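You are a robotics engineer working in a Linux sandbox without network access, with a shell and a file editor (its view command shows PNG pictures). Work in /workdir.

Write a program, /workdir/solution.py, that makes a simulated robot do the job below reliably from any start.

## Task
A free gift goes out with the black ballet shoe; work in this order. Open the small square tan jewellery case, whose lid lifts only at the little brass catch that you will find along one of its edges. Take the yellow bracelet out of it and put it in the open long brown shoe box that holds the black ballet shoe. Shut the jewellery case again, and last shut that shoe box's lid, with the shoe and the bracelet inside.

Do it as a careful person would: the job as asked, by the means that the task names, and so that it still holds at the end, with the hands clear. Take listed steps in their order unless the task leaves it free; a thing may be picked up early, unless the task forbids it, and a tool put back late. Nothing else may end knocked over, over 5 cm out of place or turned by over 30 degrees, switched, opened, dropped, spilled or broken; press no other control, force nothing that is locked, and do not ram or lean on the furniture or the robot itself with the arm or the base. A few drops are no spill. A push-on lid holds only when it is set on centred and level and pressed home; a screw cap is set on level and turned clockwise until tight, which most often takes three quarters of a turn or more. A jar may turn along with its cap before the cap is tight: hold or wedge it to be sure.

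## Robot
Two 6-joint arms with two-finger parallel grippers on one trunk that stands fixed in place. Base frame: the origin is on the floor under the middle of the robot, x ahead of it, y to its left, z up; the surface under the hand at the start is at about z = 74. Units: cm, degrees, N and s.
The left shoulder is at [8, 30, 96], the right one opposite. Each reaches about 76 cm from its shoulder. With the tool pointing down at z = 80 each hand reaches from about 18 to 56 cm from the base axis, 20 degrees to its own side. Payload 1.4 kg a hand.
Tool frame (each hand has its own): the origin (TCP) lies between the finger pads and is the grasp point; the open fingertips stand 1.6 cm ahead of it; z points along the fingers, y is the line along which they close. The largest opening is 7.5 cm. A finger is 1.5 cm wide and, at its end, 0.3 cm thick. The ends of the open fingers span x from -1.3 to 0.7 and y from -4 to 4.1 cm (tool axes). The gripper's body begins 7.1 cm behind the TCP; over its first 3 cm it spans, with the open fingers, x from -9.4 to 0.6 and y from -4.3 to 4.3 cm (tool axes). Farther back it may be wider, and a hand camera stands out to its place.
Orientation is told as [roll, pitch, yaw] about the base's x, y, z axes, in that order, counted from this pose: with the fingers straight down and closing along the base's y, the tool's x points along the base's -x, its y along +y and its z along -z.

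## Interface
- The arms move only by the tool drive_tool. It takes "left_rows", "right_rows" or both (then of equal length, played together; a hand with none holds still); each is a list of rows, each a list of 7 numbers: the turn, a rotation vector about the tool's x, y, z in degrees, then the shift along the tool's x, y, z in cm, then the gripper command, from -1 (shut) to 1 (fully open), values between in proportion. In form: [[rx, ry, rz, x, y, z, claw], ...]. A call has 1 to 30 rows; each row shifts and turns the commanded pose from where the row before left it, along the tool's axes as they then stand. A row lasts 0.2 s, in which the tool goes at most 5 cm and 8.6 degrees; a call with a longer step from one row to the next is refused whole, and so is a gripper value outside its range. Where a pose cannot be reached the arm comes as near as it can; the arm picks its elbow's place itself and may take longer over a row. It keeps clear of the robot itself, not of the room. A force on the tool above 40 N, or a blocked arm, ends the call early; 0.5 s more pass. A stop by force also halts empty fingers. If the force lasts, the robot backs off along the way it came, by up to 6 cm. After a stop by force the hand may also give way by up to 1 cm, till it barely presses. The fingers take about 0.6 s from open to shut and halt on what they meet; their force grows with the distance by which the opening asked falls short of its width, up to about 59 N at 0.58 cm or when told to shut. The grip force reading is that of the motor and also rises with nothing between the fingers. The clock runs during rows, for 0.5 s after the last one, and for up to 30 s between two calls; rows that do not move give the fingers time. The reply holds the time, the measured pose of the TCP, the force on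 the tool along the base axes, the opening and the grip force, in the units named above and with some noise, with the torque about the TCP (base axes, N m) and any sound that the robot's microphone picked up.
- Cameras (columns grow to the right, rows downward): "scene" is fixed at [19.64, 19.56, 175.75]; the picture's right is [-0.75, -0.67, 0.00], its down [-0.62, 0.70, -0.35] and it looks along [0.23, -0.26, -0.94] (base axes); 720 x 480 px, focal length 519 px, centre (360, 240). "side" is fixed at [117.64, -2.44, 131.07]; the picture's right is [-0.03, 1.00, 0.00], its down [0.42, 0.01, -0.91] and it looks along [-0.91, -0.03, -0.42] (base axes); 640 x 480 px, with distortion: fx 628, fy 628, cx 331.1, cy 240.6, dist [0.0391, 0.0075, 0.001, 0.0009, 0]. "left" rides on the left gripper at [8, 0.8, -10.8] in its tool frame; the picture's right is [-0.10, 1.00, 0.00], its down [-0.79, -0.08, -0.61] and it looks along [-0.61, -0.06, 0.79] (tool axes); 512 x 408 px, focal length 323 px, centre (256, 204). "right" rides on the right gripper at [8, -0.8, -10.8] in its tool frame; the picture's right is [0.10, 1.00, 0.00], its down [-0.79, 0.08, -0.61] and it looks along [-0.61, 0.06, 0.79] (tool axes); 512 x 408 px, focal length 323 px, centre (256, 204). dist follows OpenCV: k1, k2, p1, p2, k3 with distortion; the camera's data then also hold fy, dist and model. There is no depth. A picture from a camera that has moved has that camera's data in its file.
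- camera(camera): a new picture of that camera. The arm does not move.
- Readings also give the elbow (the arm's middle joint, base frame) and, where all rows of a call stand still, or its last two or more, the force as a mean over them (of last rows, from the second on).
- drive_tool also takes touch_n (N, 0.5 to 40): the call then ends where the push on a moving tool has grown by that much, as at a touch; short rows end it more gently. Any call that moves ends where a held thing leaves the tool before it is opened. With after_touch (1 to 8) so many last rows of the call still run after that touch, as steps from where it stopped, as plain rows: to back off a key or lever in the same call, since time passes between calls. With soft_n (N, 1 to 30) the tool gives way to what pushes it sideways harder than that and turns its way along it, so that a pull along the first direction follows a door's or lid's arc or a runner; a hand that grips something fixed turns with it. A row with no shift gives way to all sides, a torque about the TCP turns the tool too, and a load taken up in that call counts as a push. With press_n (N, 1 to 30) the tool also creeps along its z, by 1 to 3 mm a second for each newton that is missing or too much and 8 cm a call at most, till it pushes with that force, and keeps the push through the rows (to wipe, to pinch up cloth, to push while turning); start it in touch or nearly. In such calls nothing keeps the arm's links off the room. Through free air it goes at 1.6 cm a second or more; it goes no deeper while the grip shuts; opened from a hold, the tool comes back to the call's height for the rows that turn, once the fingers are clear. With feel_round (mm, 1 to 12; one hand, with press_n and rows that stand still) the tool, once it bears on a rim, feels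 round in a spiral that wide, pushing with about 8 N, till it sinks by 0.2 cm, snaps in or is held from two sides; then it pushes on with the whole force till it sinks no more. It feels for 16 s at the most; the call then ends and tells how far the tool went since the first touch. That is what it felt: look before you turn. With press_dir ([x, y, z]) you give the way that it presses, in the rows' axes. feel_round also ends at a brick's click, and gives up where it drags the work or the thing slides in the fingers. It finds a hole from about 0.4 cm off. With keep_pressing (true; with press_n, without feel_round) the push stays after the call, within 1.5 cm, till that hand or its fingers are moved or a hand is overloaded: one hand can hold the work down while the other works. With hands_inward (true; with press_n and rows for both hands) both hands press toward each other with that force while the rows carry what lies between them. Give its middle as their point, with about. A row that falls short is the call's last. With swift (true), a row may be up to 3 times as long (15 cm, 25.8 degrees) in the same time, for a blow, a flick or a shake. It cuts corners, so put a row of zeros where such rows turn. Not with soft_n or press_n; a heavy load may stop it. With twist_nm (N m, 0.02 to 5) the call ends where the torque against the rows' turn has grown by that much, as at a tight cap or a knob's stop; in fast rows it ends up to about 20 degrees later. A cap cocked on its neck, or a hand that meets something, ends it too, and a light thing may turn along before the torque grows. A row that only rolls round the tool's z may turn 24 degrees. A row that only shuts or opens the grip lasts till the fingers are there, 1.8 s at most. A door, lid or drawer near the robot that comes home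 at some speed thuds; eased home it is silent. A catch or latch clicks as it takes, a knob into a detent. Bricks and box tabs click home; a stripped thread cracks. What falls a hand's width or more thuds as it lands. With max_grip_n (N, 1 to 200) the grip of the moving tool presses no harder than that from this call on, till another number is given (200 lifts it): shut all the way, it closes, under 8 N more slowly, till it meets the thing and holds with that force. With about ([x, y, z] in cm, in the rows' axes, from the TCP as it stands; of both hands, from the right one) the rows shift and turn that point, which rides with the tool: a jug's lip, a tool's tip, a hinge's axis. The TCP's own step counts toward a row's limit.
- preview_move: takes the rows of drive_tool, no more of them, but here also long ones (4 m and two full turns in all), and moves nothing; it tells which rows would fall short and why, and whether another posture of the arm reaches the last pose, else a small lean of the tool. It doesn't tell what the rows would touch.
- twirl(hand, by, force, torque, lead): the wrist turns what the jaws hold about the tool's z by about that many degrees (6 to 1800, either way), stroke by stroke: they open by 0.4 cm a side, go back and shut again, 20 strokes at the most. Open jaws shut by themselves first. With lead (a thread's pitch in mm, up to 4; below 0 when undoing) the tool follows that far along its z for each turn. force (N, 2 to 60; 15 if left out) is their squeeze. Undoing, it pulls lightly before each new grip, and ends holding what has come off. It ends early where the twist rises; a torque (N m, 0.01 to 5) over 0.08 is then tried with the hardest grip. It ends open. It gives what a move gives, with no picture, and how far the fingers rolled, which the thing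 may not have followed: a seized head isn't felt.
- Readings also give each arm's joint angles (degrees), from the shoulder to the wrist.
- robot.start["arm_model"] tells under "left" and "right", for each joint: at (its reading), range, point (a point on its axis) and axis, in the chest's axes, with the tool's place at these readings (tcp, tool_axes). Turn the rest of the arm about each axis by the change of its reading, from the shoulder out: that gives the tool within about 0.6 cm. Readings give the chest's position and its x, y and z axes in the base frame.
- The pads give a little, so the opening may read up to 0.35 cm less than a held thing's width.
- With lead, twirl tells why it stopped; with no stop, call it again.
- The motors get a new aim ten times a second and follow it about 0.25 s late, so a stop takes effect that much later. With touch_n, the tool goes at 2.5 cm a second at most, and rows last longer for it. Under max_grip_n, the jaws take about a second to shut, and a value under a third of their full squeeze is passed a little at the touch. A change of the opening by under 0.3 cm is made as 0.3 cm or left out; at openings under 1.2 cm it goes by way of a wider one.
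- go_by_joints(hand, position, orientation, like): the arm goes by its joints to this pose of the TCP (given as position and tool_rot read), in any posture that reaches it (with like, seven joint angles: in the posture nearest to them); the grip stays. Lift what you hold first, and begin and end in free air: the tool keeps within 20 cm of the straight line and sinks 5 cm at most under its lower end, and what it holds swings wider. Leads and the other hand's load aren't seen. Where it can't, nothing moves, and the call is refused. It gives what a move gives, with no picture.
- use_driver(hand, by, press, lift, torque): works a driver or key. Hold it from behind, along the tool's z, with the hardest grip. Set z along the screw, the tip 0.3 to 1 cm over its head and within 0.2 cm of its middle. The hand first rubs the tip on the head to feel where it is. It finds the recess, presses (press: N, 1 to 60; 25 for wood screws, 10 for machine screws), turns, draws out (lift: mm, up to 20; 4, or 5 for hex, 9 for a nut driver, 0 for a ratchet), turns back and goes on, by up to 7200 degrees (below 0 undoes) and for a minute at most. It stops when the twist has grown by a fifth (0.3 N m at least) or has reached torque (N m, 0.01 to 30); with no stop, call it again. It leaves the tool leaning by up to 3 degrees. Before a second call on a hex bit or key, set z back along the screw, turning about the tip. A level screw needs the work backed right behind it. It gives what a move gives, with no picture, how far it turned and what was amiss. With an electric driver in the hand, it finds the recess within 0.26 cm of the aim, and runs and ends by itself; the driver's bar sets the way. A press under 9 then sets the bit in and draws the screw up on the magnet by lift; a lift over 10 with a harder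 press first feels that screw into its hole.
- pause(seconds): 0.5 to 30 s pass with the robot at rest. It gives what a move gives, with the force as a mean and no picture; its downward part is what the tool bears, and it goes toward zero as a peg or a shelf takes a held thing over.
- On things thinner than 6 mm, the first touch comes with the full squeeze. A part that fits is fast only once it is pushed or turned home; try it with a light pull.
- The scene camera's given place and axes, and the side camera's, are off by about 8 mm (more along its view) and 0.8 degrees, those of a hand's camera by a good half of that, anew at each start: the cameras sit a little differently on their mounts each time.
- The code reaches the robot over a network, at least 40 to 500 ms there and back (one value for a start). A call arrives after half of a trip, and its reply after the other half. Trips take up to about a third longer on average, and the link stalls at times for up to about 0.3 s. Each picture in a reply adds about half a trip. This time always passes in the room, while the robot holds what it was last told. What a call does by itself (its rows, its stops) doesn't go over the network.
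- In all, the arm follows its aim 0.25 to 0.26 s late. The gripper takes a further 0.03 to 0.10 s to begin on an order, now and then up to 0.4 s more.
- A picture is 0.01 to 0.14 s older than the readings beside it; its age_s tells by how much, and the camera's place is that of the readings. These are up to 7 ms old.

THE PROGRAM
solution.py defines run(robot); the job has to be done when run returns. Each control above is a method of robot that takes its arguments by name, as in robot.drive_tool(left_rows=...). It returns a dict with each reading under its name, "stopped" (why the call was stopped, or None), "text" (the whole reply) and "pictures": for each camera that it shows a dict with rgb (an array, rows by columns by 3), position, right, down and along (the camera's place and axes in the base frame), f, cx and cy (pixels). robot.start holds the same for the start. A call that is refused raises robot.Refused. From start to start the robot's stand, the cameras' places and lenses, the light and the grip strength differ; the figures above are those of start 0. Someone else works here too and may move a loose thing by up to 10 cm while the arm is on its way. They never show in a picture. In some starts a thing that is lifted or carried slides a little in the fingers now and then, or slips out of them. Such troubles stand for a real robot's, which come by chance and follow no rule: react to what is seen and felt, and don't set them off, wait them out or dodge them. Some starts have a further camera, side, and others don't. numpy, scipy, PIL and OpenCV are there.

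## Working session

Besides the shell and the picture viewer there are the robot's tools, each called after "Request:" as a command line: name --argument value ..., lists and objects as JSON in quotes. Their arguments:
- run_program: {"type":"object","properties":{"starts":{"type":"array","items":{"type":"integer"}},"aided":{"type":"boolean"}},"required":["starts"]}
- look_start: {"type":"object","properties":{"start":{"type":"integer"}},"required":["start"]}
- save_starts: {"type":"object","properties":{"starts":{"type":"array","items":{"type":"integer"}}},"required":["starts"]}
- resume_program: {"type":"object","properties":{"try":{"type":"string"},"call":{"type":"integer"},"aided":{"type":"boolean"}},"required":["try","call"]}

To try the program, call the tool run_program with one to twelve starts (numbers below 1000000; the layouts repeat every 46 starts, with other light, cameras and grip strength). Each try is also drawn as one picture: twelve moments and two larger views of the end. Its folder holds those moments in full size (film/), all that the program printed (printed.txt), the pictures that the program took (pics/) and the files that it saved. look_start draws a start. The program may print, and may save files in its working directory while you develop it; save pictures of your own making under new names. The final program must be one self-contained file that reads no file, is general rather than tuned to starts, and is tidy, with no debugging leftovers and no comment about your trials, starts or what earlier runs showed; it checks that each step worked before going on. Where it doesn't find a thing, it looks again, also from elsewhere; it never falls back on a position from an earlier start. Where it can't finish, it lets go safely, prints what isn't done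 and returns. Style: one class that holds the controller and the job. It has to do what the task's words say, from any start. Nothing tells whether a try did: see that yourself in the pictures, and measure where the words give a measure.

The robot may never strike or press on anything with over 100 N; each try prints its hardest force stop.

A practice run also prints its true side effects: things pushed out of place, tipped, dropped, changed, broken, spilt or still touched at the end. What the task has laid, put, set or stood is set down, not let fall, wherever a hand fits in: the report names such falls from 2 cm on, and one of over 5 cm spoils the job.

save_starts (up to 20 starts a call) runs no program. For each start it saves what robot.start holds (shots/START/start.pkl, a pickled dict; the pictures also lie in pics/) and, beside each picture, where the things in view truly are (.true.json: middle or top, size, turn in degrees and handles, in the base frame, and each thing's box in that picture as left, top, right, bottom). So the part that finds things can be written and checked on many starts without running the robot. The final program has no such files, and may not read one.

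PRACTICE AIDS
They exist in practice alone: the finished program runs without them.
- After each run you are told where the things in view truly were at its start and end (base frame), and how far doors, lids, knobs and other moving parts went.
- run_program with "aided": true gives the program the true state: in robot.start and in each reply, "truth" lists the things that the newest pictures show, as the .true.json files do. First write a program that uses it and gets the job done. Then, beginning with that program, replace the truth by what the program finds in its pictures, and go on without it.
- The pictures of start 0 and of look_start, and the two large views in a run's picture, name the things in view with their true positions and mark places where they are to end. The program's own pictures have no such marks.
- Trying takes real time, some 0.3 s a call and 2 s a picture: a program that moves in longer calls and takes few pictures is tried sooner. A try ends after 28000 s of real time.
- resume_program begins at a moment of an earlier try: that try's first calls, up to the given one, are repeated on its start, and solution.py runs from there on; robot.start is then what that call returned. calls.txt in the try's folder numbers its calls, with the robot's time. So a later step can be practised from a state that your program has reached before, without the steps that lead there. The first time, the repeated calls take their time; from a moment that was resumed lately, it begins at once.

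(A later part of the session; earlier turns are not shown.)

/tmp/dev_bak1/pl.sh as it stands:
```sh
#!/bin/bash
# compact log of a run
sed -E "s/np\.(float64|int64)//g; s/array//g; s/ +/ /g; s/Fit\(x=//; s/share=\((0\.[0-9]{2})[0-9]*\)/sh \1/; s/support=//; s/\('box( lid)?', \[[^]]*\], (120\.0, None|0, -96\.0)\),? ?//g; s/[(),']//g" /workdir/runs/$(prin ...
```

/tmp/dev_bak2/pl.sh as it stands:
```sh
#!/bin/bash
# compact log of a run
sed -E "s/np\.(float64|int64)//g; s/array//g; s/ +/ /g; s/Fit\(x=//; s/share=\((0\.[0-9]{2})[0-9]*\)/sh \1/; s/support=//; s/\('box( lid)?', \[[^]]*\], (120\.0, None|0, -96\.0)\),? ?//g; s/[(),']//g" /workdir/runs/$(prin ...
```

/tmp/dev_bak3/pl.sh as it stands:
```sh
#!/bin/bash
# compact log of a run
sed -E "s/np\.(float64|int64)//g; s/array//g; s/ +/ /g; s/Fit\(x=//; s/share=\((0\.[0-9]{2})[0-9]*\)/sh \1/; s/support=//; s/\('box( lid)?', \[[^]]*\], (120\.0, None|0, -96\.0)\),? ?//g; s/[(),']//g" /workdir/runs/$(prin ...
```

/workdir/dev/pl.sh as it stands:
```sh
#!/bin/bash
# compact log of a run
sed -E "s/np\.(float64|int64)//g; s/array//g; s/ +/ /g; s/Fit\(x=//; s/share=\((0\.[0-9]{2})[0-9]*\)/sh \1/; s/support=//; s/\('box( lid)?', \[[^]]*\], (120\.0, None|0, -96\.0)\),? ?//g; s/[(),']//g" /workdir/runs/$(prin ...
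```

Request:
run_program --starts '[20,21,22,23,24,25]' --aided true

```text
start 20: the program ran to its end; ended at 275 s after 147 calls; force stops 0; side effects: none; picture: runs/015_start20/film.png
truly, at the start (base frame, cm): jewelry case lid middle [53.0, -25.1, 78.0], turned to -0.0 degrees (shut 0.0, open 100.0); long shoe box top [46.9, 11.2, 74.3], turned -96.0 degrees; long shoe box lid middle [46.0, 1.4, 90.6], turned to 120.0 degrees (shut 0.0, open 150.0); slide sandal middle [49.9, 25.4, 87.5], turned -91.0 degrees; jewelry case middle [53.0, -25.0, 75.4], turned 0.0 degrees; narrow shoe box lid middle [52.3, 25.6, 84.2], turned to -0.0 degrees (shut 0.0, open 150.0); narrow shoe box middle [52.3, 24.9, 79.1], turned -93.0 degrees; sneaker middle [54.3, 39.9, 92.8], turned -87.0 degrees; long shoe box middle [46.1, 11.3, 79.1], turned -96.0 degrees; ballet shoe middle [46.9, 10.9, 77.4], turned -90.0 degrees; small carton lid middle [55.8, 43.2, 86.8], turned to -0.0 degrees (shut 0.0, open 150.0); small carton middle [55.8, 44.0, 80.3], turned -89.0 degrees; UV shoe sanitizer start key middle [69.4, -52.0, 79.6], slid to -0.0 (shut 0.0, open 0.5); ballet shoe middle [62.0, 52.6, 90.9], turned -88.0 degrees
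truly, at the end (base frame, cm): jewelry case lid middle [52.9, -24.1, 78.0], turned to -0.0 degrees (shut 0.0, open 100.0); long shoe box top [46.9, 11.2, 74.3], turned -96.0 degrees; long shoe box lid middle [47.0, 11.9, 84.3], turned to -0.0 degrees (shut 0.0, open 150.0); jewelry case middle [52.9, -24.0, 75.4], turned 2.0 degrees; slide sandal middle [49.9, 25.4, 87.5], turned -91.0 degrees; long shoe box middle [46.1, 11.3, 79.1], turned -96.0 degrees; ballet shoe middle [46.9, 10.9, 77.4], turned -90.0 degrees; narrow shoe box lid middle [52.3, 25.6, 84.2], turned to -0.0 degrees (shut 0.0, open 150.0); narrow shoe box middle [52.3, 24.9, 79.1], turned -93.0 degrees; wash dish middle [85.0, -27.0, 76.3], turned -90.0 degrees; sneaker middle [54.3, 39.9, 92.8], turned -87.0 degrees; worn shoe box lid middle [78.0, 0.2, 84.2], turned to -0.0 degrees (shut 0.0, open 150.0); UV shoe sanitizer middle [88.2, -46.0, 81.7], turned -90.0 degrees; jewelled sandal middle [79.2, 2.5, 86.7], turned -96.0 degrees; small carton lid middle [55.8, 43.2, 86.8], turned to -0.0 degrees (shut 0.0, open 150.0); worn shoe box middle [78.8, 2.4, 79.1], turned -96.0 degrees
truly, parts that move: jewelry case lid turns from 0 (shut) to 100 (open) degrees: -0 at the start, -0 to 90.7 on the way, -0 at the end; long shoe box lid turns from 0 (shut) to 150 (open) degrees: 120 at the start, -0 to 120.1 on the way, -0 at the end; narrow shoe box lid turns from 0 (shut) to 150 (open) degrees: -0 at the start, -0 to -0 on the way, -0 at the end; small carton lid turns from 0 (shut) to 150 (open) degrees: -0 at the start, -0 to -0 on the way, -0 at the end; UV shoe sanitizer start key slides from 0 (shut) to 5 (open) mm: -0 at the start, -0 to -0 on the way, -0 at the end; worn shoe box lid turns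 from 0 (shut) to 150 (open) degrees: -0 at the start, -0 to -0 on the way, -0 at the end; UV shoe sanitizer lid turns from 0 (shut) to 105 (open) degrees: -0 at the start, -0 to -0 on the way, -0 at the end
t93.3 move_bracelet: the bracelet slipped out of the right hand
Done: the bracelet is in the shoe box, and both lids are shut.

start 21: the program ran to its end; ended at 310 s after 234 calls; force stops 0; side effects: bracelet was dropped, not set down; bracelet was let fall 12 cm into its place; picture: runs/015_start21/film.png
truly, at the start (base frame, cm): jewelry case lid middle [48.0, -20.1, 78.0], turned to -0.0 degrees (shut 0.0, open 100.0); long shoe box top [41.9, 16.2, 74.3], turned -96.0 degrees; long shoe box lid middle [41.0, 6.4, 90.6], turned to 120.0 degrees (shut 0.0, open 150.0); slide sandal middle [44.9, 30.4, 87.5], turned -91.0 degrees; narrow shoe box lid middle [47.3, 30.6, 84.2], turned to -0.0 degrees (shut 0.0, open 150.0); jewelry case middle [48.0, -20.0, 75.4], turned 0.0 degrees; narrow shoe box middle [47.3, 29.9, 79.1], turned -93.0 degrees; long shoe box middle [41.1, 16.3, 79.1], turned -96.0 degrees; ballet shoe middle [41.9, 15.9, 77.4], turned -90.0 degrees; sneaker middle [49.3, 44.9, 92.8], turned -87.0 degrees; small carton lid middle [50.8, 48.2, 86.8], turned to -0.0 degrees (shut 0.0, open 150.0); small carton middle [50.8, 49.0, 80.3], turned -89.0 degrees; ballet shoe middle [57.0, 57.6, 90.9], turned -88.0 degrees; UV shoe sanitizer middle [83.2, -41.0, 81.7], turned -90.0 degrees; wash dish middle [80.0, -22.0, 76.3], turned -90.0 degrees
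truly, at the end (base frame, cm): jewelry case lid middle [48.1, -13.0, 81.8], turned to 92.0 degrees (shut 0.0, open 100.0); bracelet middle [49.3, -20.4, 74.9], turned 100.0 degrees; long shoe box top [41.9, 16.2, 74.3], turned -96.0 degrees; long shoe box lid middle [41.0, 6.4, 90.6], turned to 120.0 degrees (shut 0.0, open 150.0); slide sandal middle [44.9, 30.4, 87.5], turned -91.0 degrees; narrow shoe box lid middle [47.3, 30.6, 84.2], turned to -0.0 degrees (shut 0.0, open 150.0); sneaker middle [49.3, 44.9, 92.8], turned -87.0 degrees; small carton lid middle [50.8, 48.2, 86.8], turned to -0.0 degrees (shut 0.0, open 150.0); narrow shoe box middle [47.3, 29.9, 79.1], turned -93.0 degrees; long shoe box middle [41.1, 16.3, 79.1], turned -96.0 degrees; ballet shoe middle [41.9, 15.9, 77.4], turned -90.0 degrees; small carton middle [50.8, 49.0, 80.3], turned -89.0 degrees; jewelry case middle [48.3, -19.4, 75.4], turned 1.0 degrees; ballet shoe middle [57.0, 57.6, 90.9], turned -88.0 degrees
truly, parts that move: jewelry case lid turns from 0 (shut) to 100 (open) degrees: -0 at the start, -0 to 92 on the way, 92 at the end; long shoe box lid turns from 0 (shut) to 150 (open) degrees: 120 at the start, 120 to 120 on the way, 120 at the end; narrow shoe box lid turns from 0 (shut) to 150 (open) degrees: -0 at the start, -0 to -0 on the way, -0 at the end; small carton lid turns from 0 (shut) to 150 (open) degrees: -0 at the start, -0 to -0 on the way, -0 at the end; worn shoe box lid turns from 0 (shut) to 150 (open) degrees: -0 at the start, -0 to -0 on the way, -0 at the end; UV shoe sanitizer lid turns from 0 (shut) to 105 (open) degrees: -0 at the start, -0 to -0 on the way, -0 at the end; UV shoe sanitizer start key slides from 0 (shut) to 5 (open) mm: -0 at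 the start, -0 to -0 on the way, -0 at the end
t87.6 move_bracelet: the bracelet slipped out of the right hand
t133.6 move_bracelet: the bracelet wasn't found
t175.6 move_bracelet: the bracelet wasn't found
t222.4 move_bracelet: the bracelet wasn't found
t265.6 move_bracelet: the bracelet wasn't found
t305.6 move_bracelet: the bracelet wasn't found
Not done: put the bracelet in the shoe box, shut the jewellery case, shut the shoe box

start 22: the program ran to its end; ended at 362 s after 202 calls; force stops 0; side effects: bracelet was dropped, not set down; bracelet was let fall 24 cm into its place; picture: runs/015_start22/film.png
truly, at the start (base frame, cm): jewelry case lid middle [53.0, -15.1, 78.0], turned to -0.0 degrees (shut 0.0, open 100.0); long shoe box top [46.9, 21.2, 74.3], turned -96.0 degrees; long shoe box lid middle [46.0, 11.4, 90.6], turned to 120.0 degrees (shut 0.0, open 150.0); slide sandal middle [49.9, 35.4, 87.5], turned -91.0 degrees; narrow shoe box lid middle [52.3, 35.6, 84.2], turned to -0.0 degrees (shut 0.0, open 150.0); long shoe box middle [46.1, 21.3, 79.1], turned -96.0 degrees; ballet shoe middle [46.9, 20.9, 77.4], turned -90.0 degrees; narrow shoe box middle [52.3, 34.9, 79.1], turned -93.0 degrees; jewelry case middle [53.0, -15.0, 75.4], turned 0.0 degrees; sneaker middle [54.3, 49.9, 92.8], turned -87.0 degrees; small carton lid middle [55.8, 53.2, 86.8], turned to -0.0 degrees (shut 0.0, open 150.0); small carton middle [55.8, 54.0, 80.3], turned -89.0 degrees; UV shoe sanitizer start key middle [69.4, -42.0, 79.6], slid to -0.0 (shut 0.0, open 0.5); jewelled sandal middle [79.2, 12.5, 86.7], turned -96.0 degrees; worn shoe box lid middle [78.0, 10.2, 84.2], turned to -0.0 degrees (shut 0.0, open 150.0); worn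 shoe box middle [78.8, 12.4, 79.1], turned -96.0 degrees
truly, at the end (base frame, cm): jewelry case lid middle [53.3, -8.8, 81.8], turned to 94.3 degrees (shut 0.0, open 100.0); bracelet middle [50.4, 11.0, 74.4], turned -36.0 degrees; long shoe box top [46.9, 21.3, 74.3], turned -95.0 degrees; long shoe box lid middle [46.0, 11.4, 90.6], turned to 120.2 degrees (shut 0.0, open 150.0); slide sandal middle [49.9, 35.4, 87.5], turned -91.0 degrees; narrow shoe box lid middle [52.3, 35.6, 84.2], turned to -0.0 degrees (shut 0.0, open 150.0); sneaker middle [54.3, 49.9, 92.8], turned -87.0 degrees; long shoe box middle [46.1, 21.3, 79.1], turned -95.0 degrees; narrow shoe box middle [52.3, 34.9, 79.1], turned -93.0 degrees; ballet shoe middle [46.9, 21.0, 77.4], turned -90.0 degrees; small carton lid middle [55.8, 53.2, 86.8], turned to -0.0 degrees (shut 0.0, open 150.0); jewelry case middle [53.4, -15.4, 75.4], turned 1.0 degrees
truly, parts that move: jewelry case lid turns from 0 (shut) to 100 (open) degrees: -0 at the start, -0 to 94.3 on the way, 94.3 at the end; long shoe box lid turns from 0 (shut) to 150 (open) degrees: 120 at the start, 120 to 120.2 on the way, 120.2 at the end; narrow shoe box lid turns from 0 (shut) to 150 (open) degrees: -0 at the start, -0 to -0 on the way, -0 at the end; small carton lid turns from 0 (shut) to 150 (open) degrees: -0 at the start, -0 to -0 on the way, -0 at the end; UV shoe sanitizer start key slides from 0 (shut) to 5 (open) mm: -0 at the start, -0 to -0 on the way, -0 at the end; worn shoe box lid turns from 0 (shut) to 150 (open) degrees: -0 at the start, -0 to -0 on the way, -0 at the end; UV shoe sanitizer lid turns from 0 (shut) to 105 (open) degrees: -0 at the start, -0 to -0 on the way, -0 at the end
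t97.0 move_bracelet: the left hand doesn't see the bracelet
t154.8 move_bracelet: the bracelet wasn't found
t205.4 move_bracelet: the bracelet wasn't found
t256.0 move_bracelet: the bracelet wasn't found
t306.7 move_bracelet: the bracelet wasn't found
t357.2 move_bracelet: the bracelet wasn't found
Not done: put the bracelet in the shoe box, shut the jewellery case, shut the shoe box

start 23: the program ran to its end; ended at 347 s after 221 calls; force stops 0; side effects: bracelet was dropped, not set down; bracelet was let fall 20 cm into its place; picture: runs/015_start23/film.png
truly, at the start (base frame, cm): jewelry case lid middle [53.0, -20.1, 78.0], turned to -0.0 degrees (shut 0.0, open 100.0); long shoe box top [46.9, 16.2, 74.3], turned -96.0 degrees; long shoe box lid middle [46.0, 6.4, 90.6], turned to 120.0 degrees (shut 0.0, open 150.0); slide sandal middle [49.9, 30.4, 87.5], turned -91.0 degrees; narrow shoe box lid middle [52.3, 30.6, 84.2], turned to -0.0 degrees (shut 0.0, open 150.0); narrow shoe box middle [52.3, 29.9, 79.1], turned -93.0 degrees; long shoe box middle [46.1, 16.3, 79.1], turned -96.0 degrees; ballet shoe middle [46.9, 15.9, 77.4], turned -90.0 degrees; jewelry case middle [53.0, -20.0, 75.4], turned 0.0 degrees; sneaker middle [54.3, 44.9, 92.8], turned -87.0 degrees; small carton lid middle [55.8, 48.2, 86.8], turned to -0.0 degrees (shut 0.0, open 150.0); small carton middle [55.8, 49.0, 80.3], turned -89.0 degrees; UV shoe sanitizer start key middle [69.4, -47.0, 79.6], slid to -0.0 (shut 0.0, open 0.5); jewelled sandal middle [79.2, 7.5, 86.7], turned -96.0 degrees
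truly, at the end (base frame, cm): 
truly, parts that move: jewelry case lid turns from 0 (shut) to 100 (open) degrees: -0 at the start, -0 to 91.6 on the way, 91.6 at the end; long shoe box lid turns from 0 (shut) to 150 (open) degrees: 120 at the start, 120 to 120 on the way, 120 at the end; narrow shoe box lid turns from 0 (shut) to 150 (open) degrees: -0 at the start, -0 to -0 on the way, -0 at the end; small carton lid turns from 0 (shut) to 150 (open) degrees: -0 at the start, -0 to -0 on the way, -0 at the end; UV shoe sanitizer start key slides from 0 (shut) to 5 (open) mm: -0 at the start, -0 to -0 on the way, -0 at the end; worn shoe box lid turns from 0 (shut) to 150 (open) degrees: -0 at the start, -0 to -0 on the way, -0 at the end; UV shoe sanitizer lid turns from 0 (shut) to 105 (open) degrees: -0 at the start, -0 to -0 on the way, -0 at the end
t114.2 move_bracelet: the bracelet slipped out of the left hand
t161.4 move_bracelet: the bracelet wasn't found
t209.3 move_bracelet: the bracelet wasn't found
t252.2 move_bracelet: the bracelet wasn't found
t300.2 move_bracelet: the bracelet wasn't found
t343.0 move_bracelet: the bracelet wasn't found
Not done: put the bracelet in the shoe box, shut the jewellery case, shut the shoe box

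start 24: the program ran to its end; ended at 443 s after 229 calls; force stops 0; side effects: bracelet was dropped, not set down; bracelet was let fall 91 cm into its place; picture: runs/015_start24/film.png
truly, at the start (base frame, cm): jewelry case lid middle [53.0, -25.1, 78.0], turned to -0.0 degrees (shut 0.0, open 100.0); long shoe box top [46.9, 11.2, 74.3], turned -96.0 degrees; long shoe box lid middle [46.0, 1.4, 90.6], turned to 120.0 degrees (shut 0.0, open 150.0); slide sandal middle [49.9, 25.4, 87.5], turned -91.0 degrees; jewelry case middle [53.0, -25.0, 75.4], turned 0.0 degrees; narrow shoe box lid middle [52.3, 25.6, 84.2], turned to -0.0 degrees (shut 0.0, open 150.0); narrow shoe box middle [52.3, 24.9, 79.1], turned -93.0 degrees; sneaker middle [54.3, 39.9, 92.8], turned -87.0 degrees; long shoe box middle [46.1, 11.3, 79.1], turned -96.0 degrees; ballet shoe middle [46.9, 10.9, 77.4], turned -90.0 degrees; small carton lid middle [55.8, 43.2, 86.8], turned to -0.0 degrees (shut 0.0, open 150.0); small carton middle [55.8, 44.0, 80.3], turned -89.0 degrees; UV shoe sanitizer start key middle [69.4, -52.0, 79.6], slid to -0.0 (shut 0.0, open 0.5); ballet shoe middle [62.0, 52.6, 90.9], turned -88.0 degrees
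truly, at the end (base frame, cm): jewelry case lid middle [52.9, -17.5, 81.6], turned to 98.9 degrees (shut 0.0, open 100.0); long shoe box top [46.9, 11.2, 74.3], turned -95.0 degrees; long shoe box lid middle [46.0, 1.4, 90.6], turned to 120.0 degrees (shut 0.0, open 150.0); slide sandal middle [49.9, 25.4, 87.5], turned -91.0 degrees; sneaker middle [54.3, 39.9, 92.8], turned -87.0 degrees; narrow shoe box lid middle [52.3, 25.6, 84.2], turned to -0.0 degrees (shut 0.0, open 150.0); small carton lid middle [55.8, 43.2, 86.8], turned to -0.0 degrees (shut 0.0, open 150.0); narrow shoe box middle [52.3, 24.9, 79.1], turned -93.0 degrees; long shoe box middle [46.1, 11.3, 79.1], turned -95.0 degrees; jewelry case middle [52.9, -24.5, 75.4], turned 0.0 degrees; small carton middle [55.8, 44.0, 80.3], turned -89.0 degrees; ballet shoe middle [46.9, 10.9, 77.4], turned -90.0 degrees; ballet shoe middle [62.0, 52.6, 90.9], turned -88.0 degrees
truly, parts that move: jewelry case lid turns from 0 (shut) to 100 (open) degrees: -0 at the start, -0 to 98.9 on the way, 98.9 at the end; long shoe box lid turns from 0 (shut) to 150 (open) degrees: 120 at the start, 120 to 120 on the way, 120 at the end; narrow shoe box lid turns from 0 (shut) to 150 (open) degrees: -0 at the start, -0 to -0 on the way, -0 at the end; small carton lid turns from 0 (shut) to 150 (open) degrees: -0 at the start, -0 to -0 on the way, -0 at the end; UV shoe sanitizer start key slides from 0 (shut) to 5 (open) mm: -0 at the start, -0 to -0 on the way, -0 at the end; worn shoe box lid turns from 0 (shut) to 150 (open) degrees: -0 at the start, -0 to -0 on the way, -0 at the end; UV shoe sanitizer lid turns from 0 (shut) to 105 (open) degrees: -0 at the start, -0 to -0 on the way, -0 at the end
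t137.2 move_bracelet: the bracelet slipped out of the left hand
t201.4 move_bracelet: the bracelet wasn't found
t260.7 move_bracelet: the bracelet wasn't found
t320.7 move_bracelet: the bracelet wasn't found
t379.4 move_bracelet: the bracelet wasn't found
t437.7 move_bracelet: the bracelet wasn't found
Not done: put the bracelet in the shoe box, shut the jewellery case, shut the shoe box

start 25: the program ran to its end; ended at 199 s after 108 calls; force stops 0; side effects: bracelet was dropped, not set down; bracelet was let fall 10 cm into its place; picture: runs/015_start25/film.png
truly, at the start (base frame, cm): jewelry case lid middle [48.0, -20.1, 78.0], turned to -0.0 degrees (shut 0.0, open 100.0); long shoe box top [41.9, 16.2, 74.3], turned -96.0 degrees; long shoe box lid middle [41.0, 6.4, 90.6], turned to 120.0 degrees (shut 0.0, open 150.0); slide sandal middle [44.9, 30.4, 87.5], turned -91.0 degrees; narrow shoe box lid middle [47.3, 30.6, 84.2], turned to -0.0 degrees (shut 0.0, open 150.0); jewelry case middle [48.0, -20.0, 75.4], turned 0.0 degrees; narrow shoe box middle [47.3, 29.9, 79.1], turned -93.0 degrees; long shoe box middle [41.1, 16.3, 79.1], turned -96.0 degrees; ballet shoe middle [41.9, 15.9, 77.4], turned -90.0 degrees; sneaker middle [49.3, 44.9, 92.8], turned -87.0 degrees; small carton lid middle [50.8, 48.2, 86.8], turned to -0.0 degrees (shut 0.0, open 150.0); small carton middle [50.8, 49.0, 80.3], turned -89.0 degrees; UV shoe sanitizer middle [83.2, -41.0, 81.7], turned -90.0 degrees; wash dish middle [80.0, -22.0, 76.3], turned -90.0 degrees
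truly, at the end (base frame, cm): jewelry case lid middle [48.0, -20.1, 78.0], turned to -0.0 degrees (shut 0.0, open 100.0); long shoe box lid middle [42.0, 16.9, 84.3], turned to -0.0 degrees (shut 0.0, open 150.0); jewelry case middle [48.0, -20.0, 75.4], turned 0.0 degrees; slide sandal middle [44.9, 30.4, 87.5], turned -91.0 degrees; long shoe box middle [41.1, 16.2, 79.1], turned -96.0 degrees; ballet shoe middle [41.9, 16.0, 77.4], turned -90.0 degrees; narrow shoe box lid middle [47.3, 30.6, 84.2], turned to -0.0 degrees (shut 0.0, open 150.0); narrow shoe box middle [47.3, 29.9, 79.1], turned -93.0 degrees; wash dish middle [80.0, -22.0, 76.3], turned -90.0 degrees; UV shoe sanitizer middle [83.2, -41.0, 81.7], turned -90.0 degrees; sneaker middle [49.3, 44.9, 92.8], turned -87.0 degrees; worn shoe box lid middle [73.0, 5.2, 84.2], turned to -0.0 degrees (shut 0.0, open 150.0); UV shoe sanitizer lid middle [86.8, -41.0, 90.4], turned to -0.0 degrees (shut 0.0, open 105.0); jewelled sandal middle [74.2, 7.5, 86.7], turned -96.0 degrees; small carton lid middle [50.8, 48.2, 86.8], turned to -0.0 degrees (shut 0.0, open 150.0); worn shoe box middle [73.8, 7.4, 79.1], turned -96.0 degrees
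truly, parts that move: jewelry case lid turns from 0 (shut) to 100 (open) degrees: -0 at the start, -0 to 97.5 on the way, -0 at the end; long shoe box lid turns from 0 (shut) to 150 (open) degrees: 120 at the start, -0 to 120.1 on the way, -0 at the end; narrow shoe box lid turns from 0 (shut) to 150 (open) degrees: -0 at the start, -0 to -0 on the way, -0 at the end; small carton lid turns from 0 (shut) to 150 (open) degrees: -0 at the start, -0 to -0 on the way, -0 at the end; UV shoe sanitizer lid turns from 0 (shut) to 105 (open) degrees: -0 at the start, -0 to -0 on the way, -0 at the end; worn shoe box lid turns from 0 (shut) to 150 (open) degrees: -0 at the start, -0 to -0 on the way, -0 at the end; UV shoe sanitizer start key slides from 0 (shut) to 5 (open) mm: -0 at the start, -0 to -0 on the way, -0 at the end
t121.5 move_bracelet: the bracelet slipped out of the left hand
Done: the bracelet is in the shoe box, and both lids are shut.
```

```bash
cd /workdir; dev/pl.sh 15 21 | grep -n -E "VIEW|search_ring|HOOK|Trouble" | sed -n 8,32p | cut -c1-200
```

```text
63: VIEW 8 #30 right [case lid [48.1 -13.2 81.8] 91.9 None bracelet [48.2 -19.6 74.9] 0 -89.0 case [48.2 -19.5 75.4] 0 1.0 ]
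75: VIEW 9 #32 right [case lid [48.1 -13.2 81.8] 91.9 None bracelet [48.2 -19.6 74.9] 0 -89.0 case [48.2 -19.5 75.4] 0 1.0 ]
82: VIEW 10 #33 right [case lid [48.1 -13.2 81.8] 91.9 None bracelet [48.2 -19.6 74.9] 0 -89.0 case [48.2 -19.5 75.4] 0 1.0 ]
83: -> search_ring [ 48.36 -19.87 74.71]
87: VIEW 11 #35 left [case lid [48.1 -13.2 81.8] 91.9 None bracelet [48.2 -19.6 74.9] 0 -89.0 case [48.2 -19.5 75.4] 0 1.0 ]
91: VIEW 12 #36 left [case lid [48.1 -13.2 81.8] 91.9 None bracelet [48.2 -19.6 74.9] 0 -89.0 case [48.2 -19.5 75.4] 0 1.0 ]
97: VIEW 13 #39 right [case lid [48.1 -13.2 81.8] 91.9 None bracelet [48.2 -19.6 74.9] 0 -89.0 case [48.2 -19.5 75.4] 0 1.0 ]
100: VIEW 14 #41 right [case lid [48.1 -13.2 81.8] 91.9 None bracelet [48.2 -19.6 74.9] 0 -89.0 case [48.2 -19.5 75.4] 0 1.0 ]
110: VIEW 15 #55 right [case lid [48.1 -13.1 81.8] 91.9 None bracelet [45.8 -17.6 88.9] 0 -105.0 case [48.3 -19.5 75.4] 0 1.0 ]
115: VIEW 16 #57 left [case lid [48.1 -13.1 81.8] 91.9 None bracelet [45.8 -17.6 88.9] 0 -105.0 case [48.3 -19.5 75.4] 0 1.0 ]
116:!! HOOK hand_over move 2
121:Trouble: the bracelet slipped out of the right hand
133: VIEW 17 #67 right [case lid [48.1 -13.0 81.8] 92.0 None bracelet [49.3 -20.4 74.9] 180 100.0 case [48.3 -19.4 75.4] 0 1.0 ]
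140: VIEW 18 #68 right [case lid [48.1 -13.0 81.8] 92.0 None bracelet [49.3 -20.4 74.9] 180 100.0 case [48.3 -19.4 75.4] 0 1.0 ]
141: -> search_ring None
146: VIEW 19 #70 left [case lid [48.1 -13.0 81.8] 92.0 None bracelet [49.3 -20.4 74.9] 180 100.0 case [48.3 -19.4 75.4] 0 1.0 ]
150: VIEW 20 #71 left [case lid [48.1 -13.0 81.8] 92.0 None bracelet [49.3 -20.4 74.9] 180 100.0 case [48.3 -19.4 75.4] 0 1.0 ]
154: VIEW 21 #73 left [case lid [48.1 -13.0 81.8] 92.0 None bracelet [49.3 -20.4 74.9] 180 100.0 case [48.3 -19.4 75.4] 0 1.0 ]
158: VIEW 22 #75 left [case lid [48.1 -13.0 81.8] 92.0 None bracelet [49.3 -20.4 74.9] 180 100.0 case [48.3 -19.4 75.4] 0 1.0 ]
164: VIEW 23 #77 left [case lid [48.1 -13.0 81.8] 92.0 None bracelet [49.3 -20.4 74.9] 180 100.0 case [48.3 -19.4 75.4] 0 1.0 ]
168: VIEW 24 #78 left [case lid [48.1 -13.0 81.8] 92.0 None bracelet [49.3 -20.4 74.9] 180 100.0 case [48.3 -19.4 75.4] 0 1.0 ]
171: VIEW 25 #79 scene [case lid [48.1 -13.0 81.8] 92.0 None bracelet [49.3 -20.4 74.9] 180 100.0 case [48.3 -19.4 75.4] 0 1.0 ]
172: -> search_ring None
180: VIEW 26 #84 scene [case lid [48.1 -13.0 81.8] 92.0 None bracelet [49.3 -20.4 74.9] 180 100.0 case [48.3 -19.4 75.4] 0 1.0]
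181: -> search_ring [ 47.5 -20.3 74.4]
```

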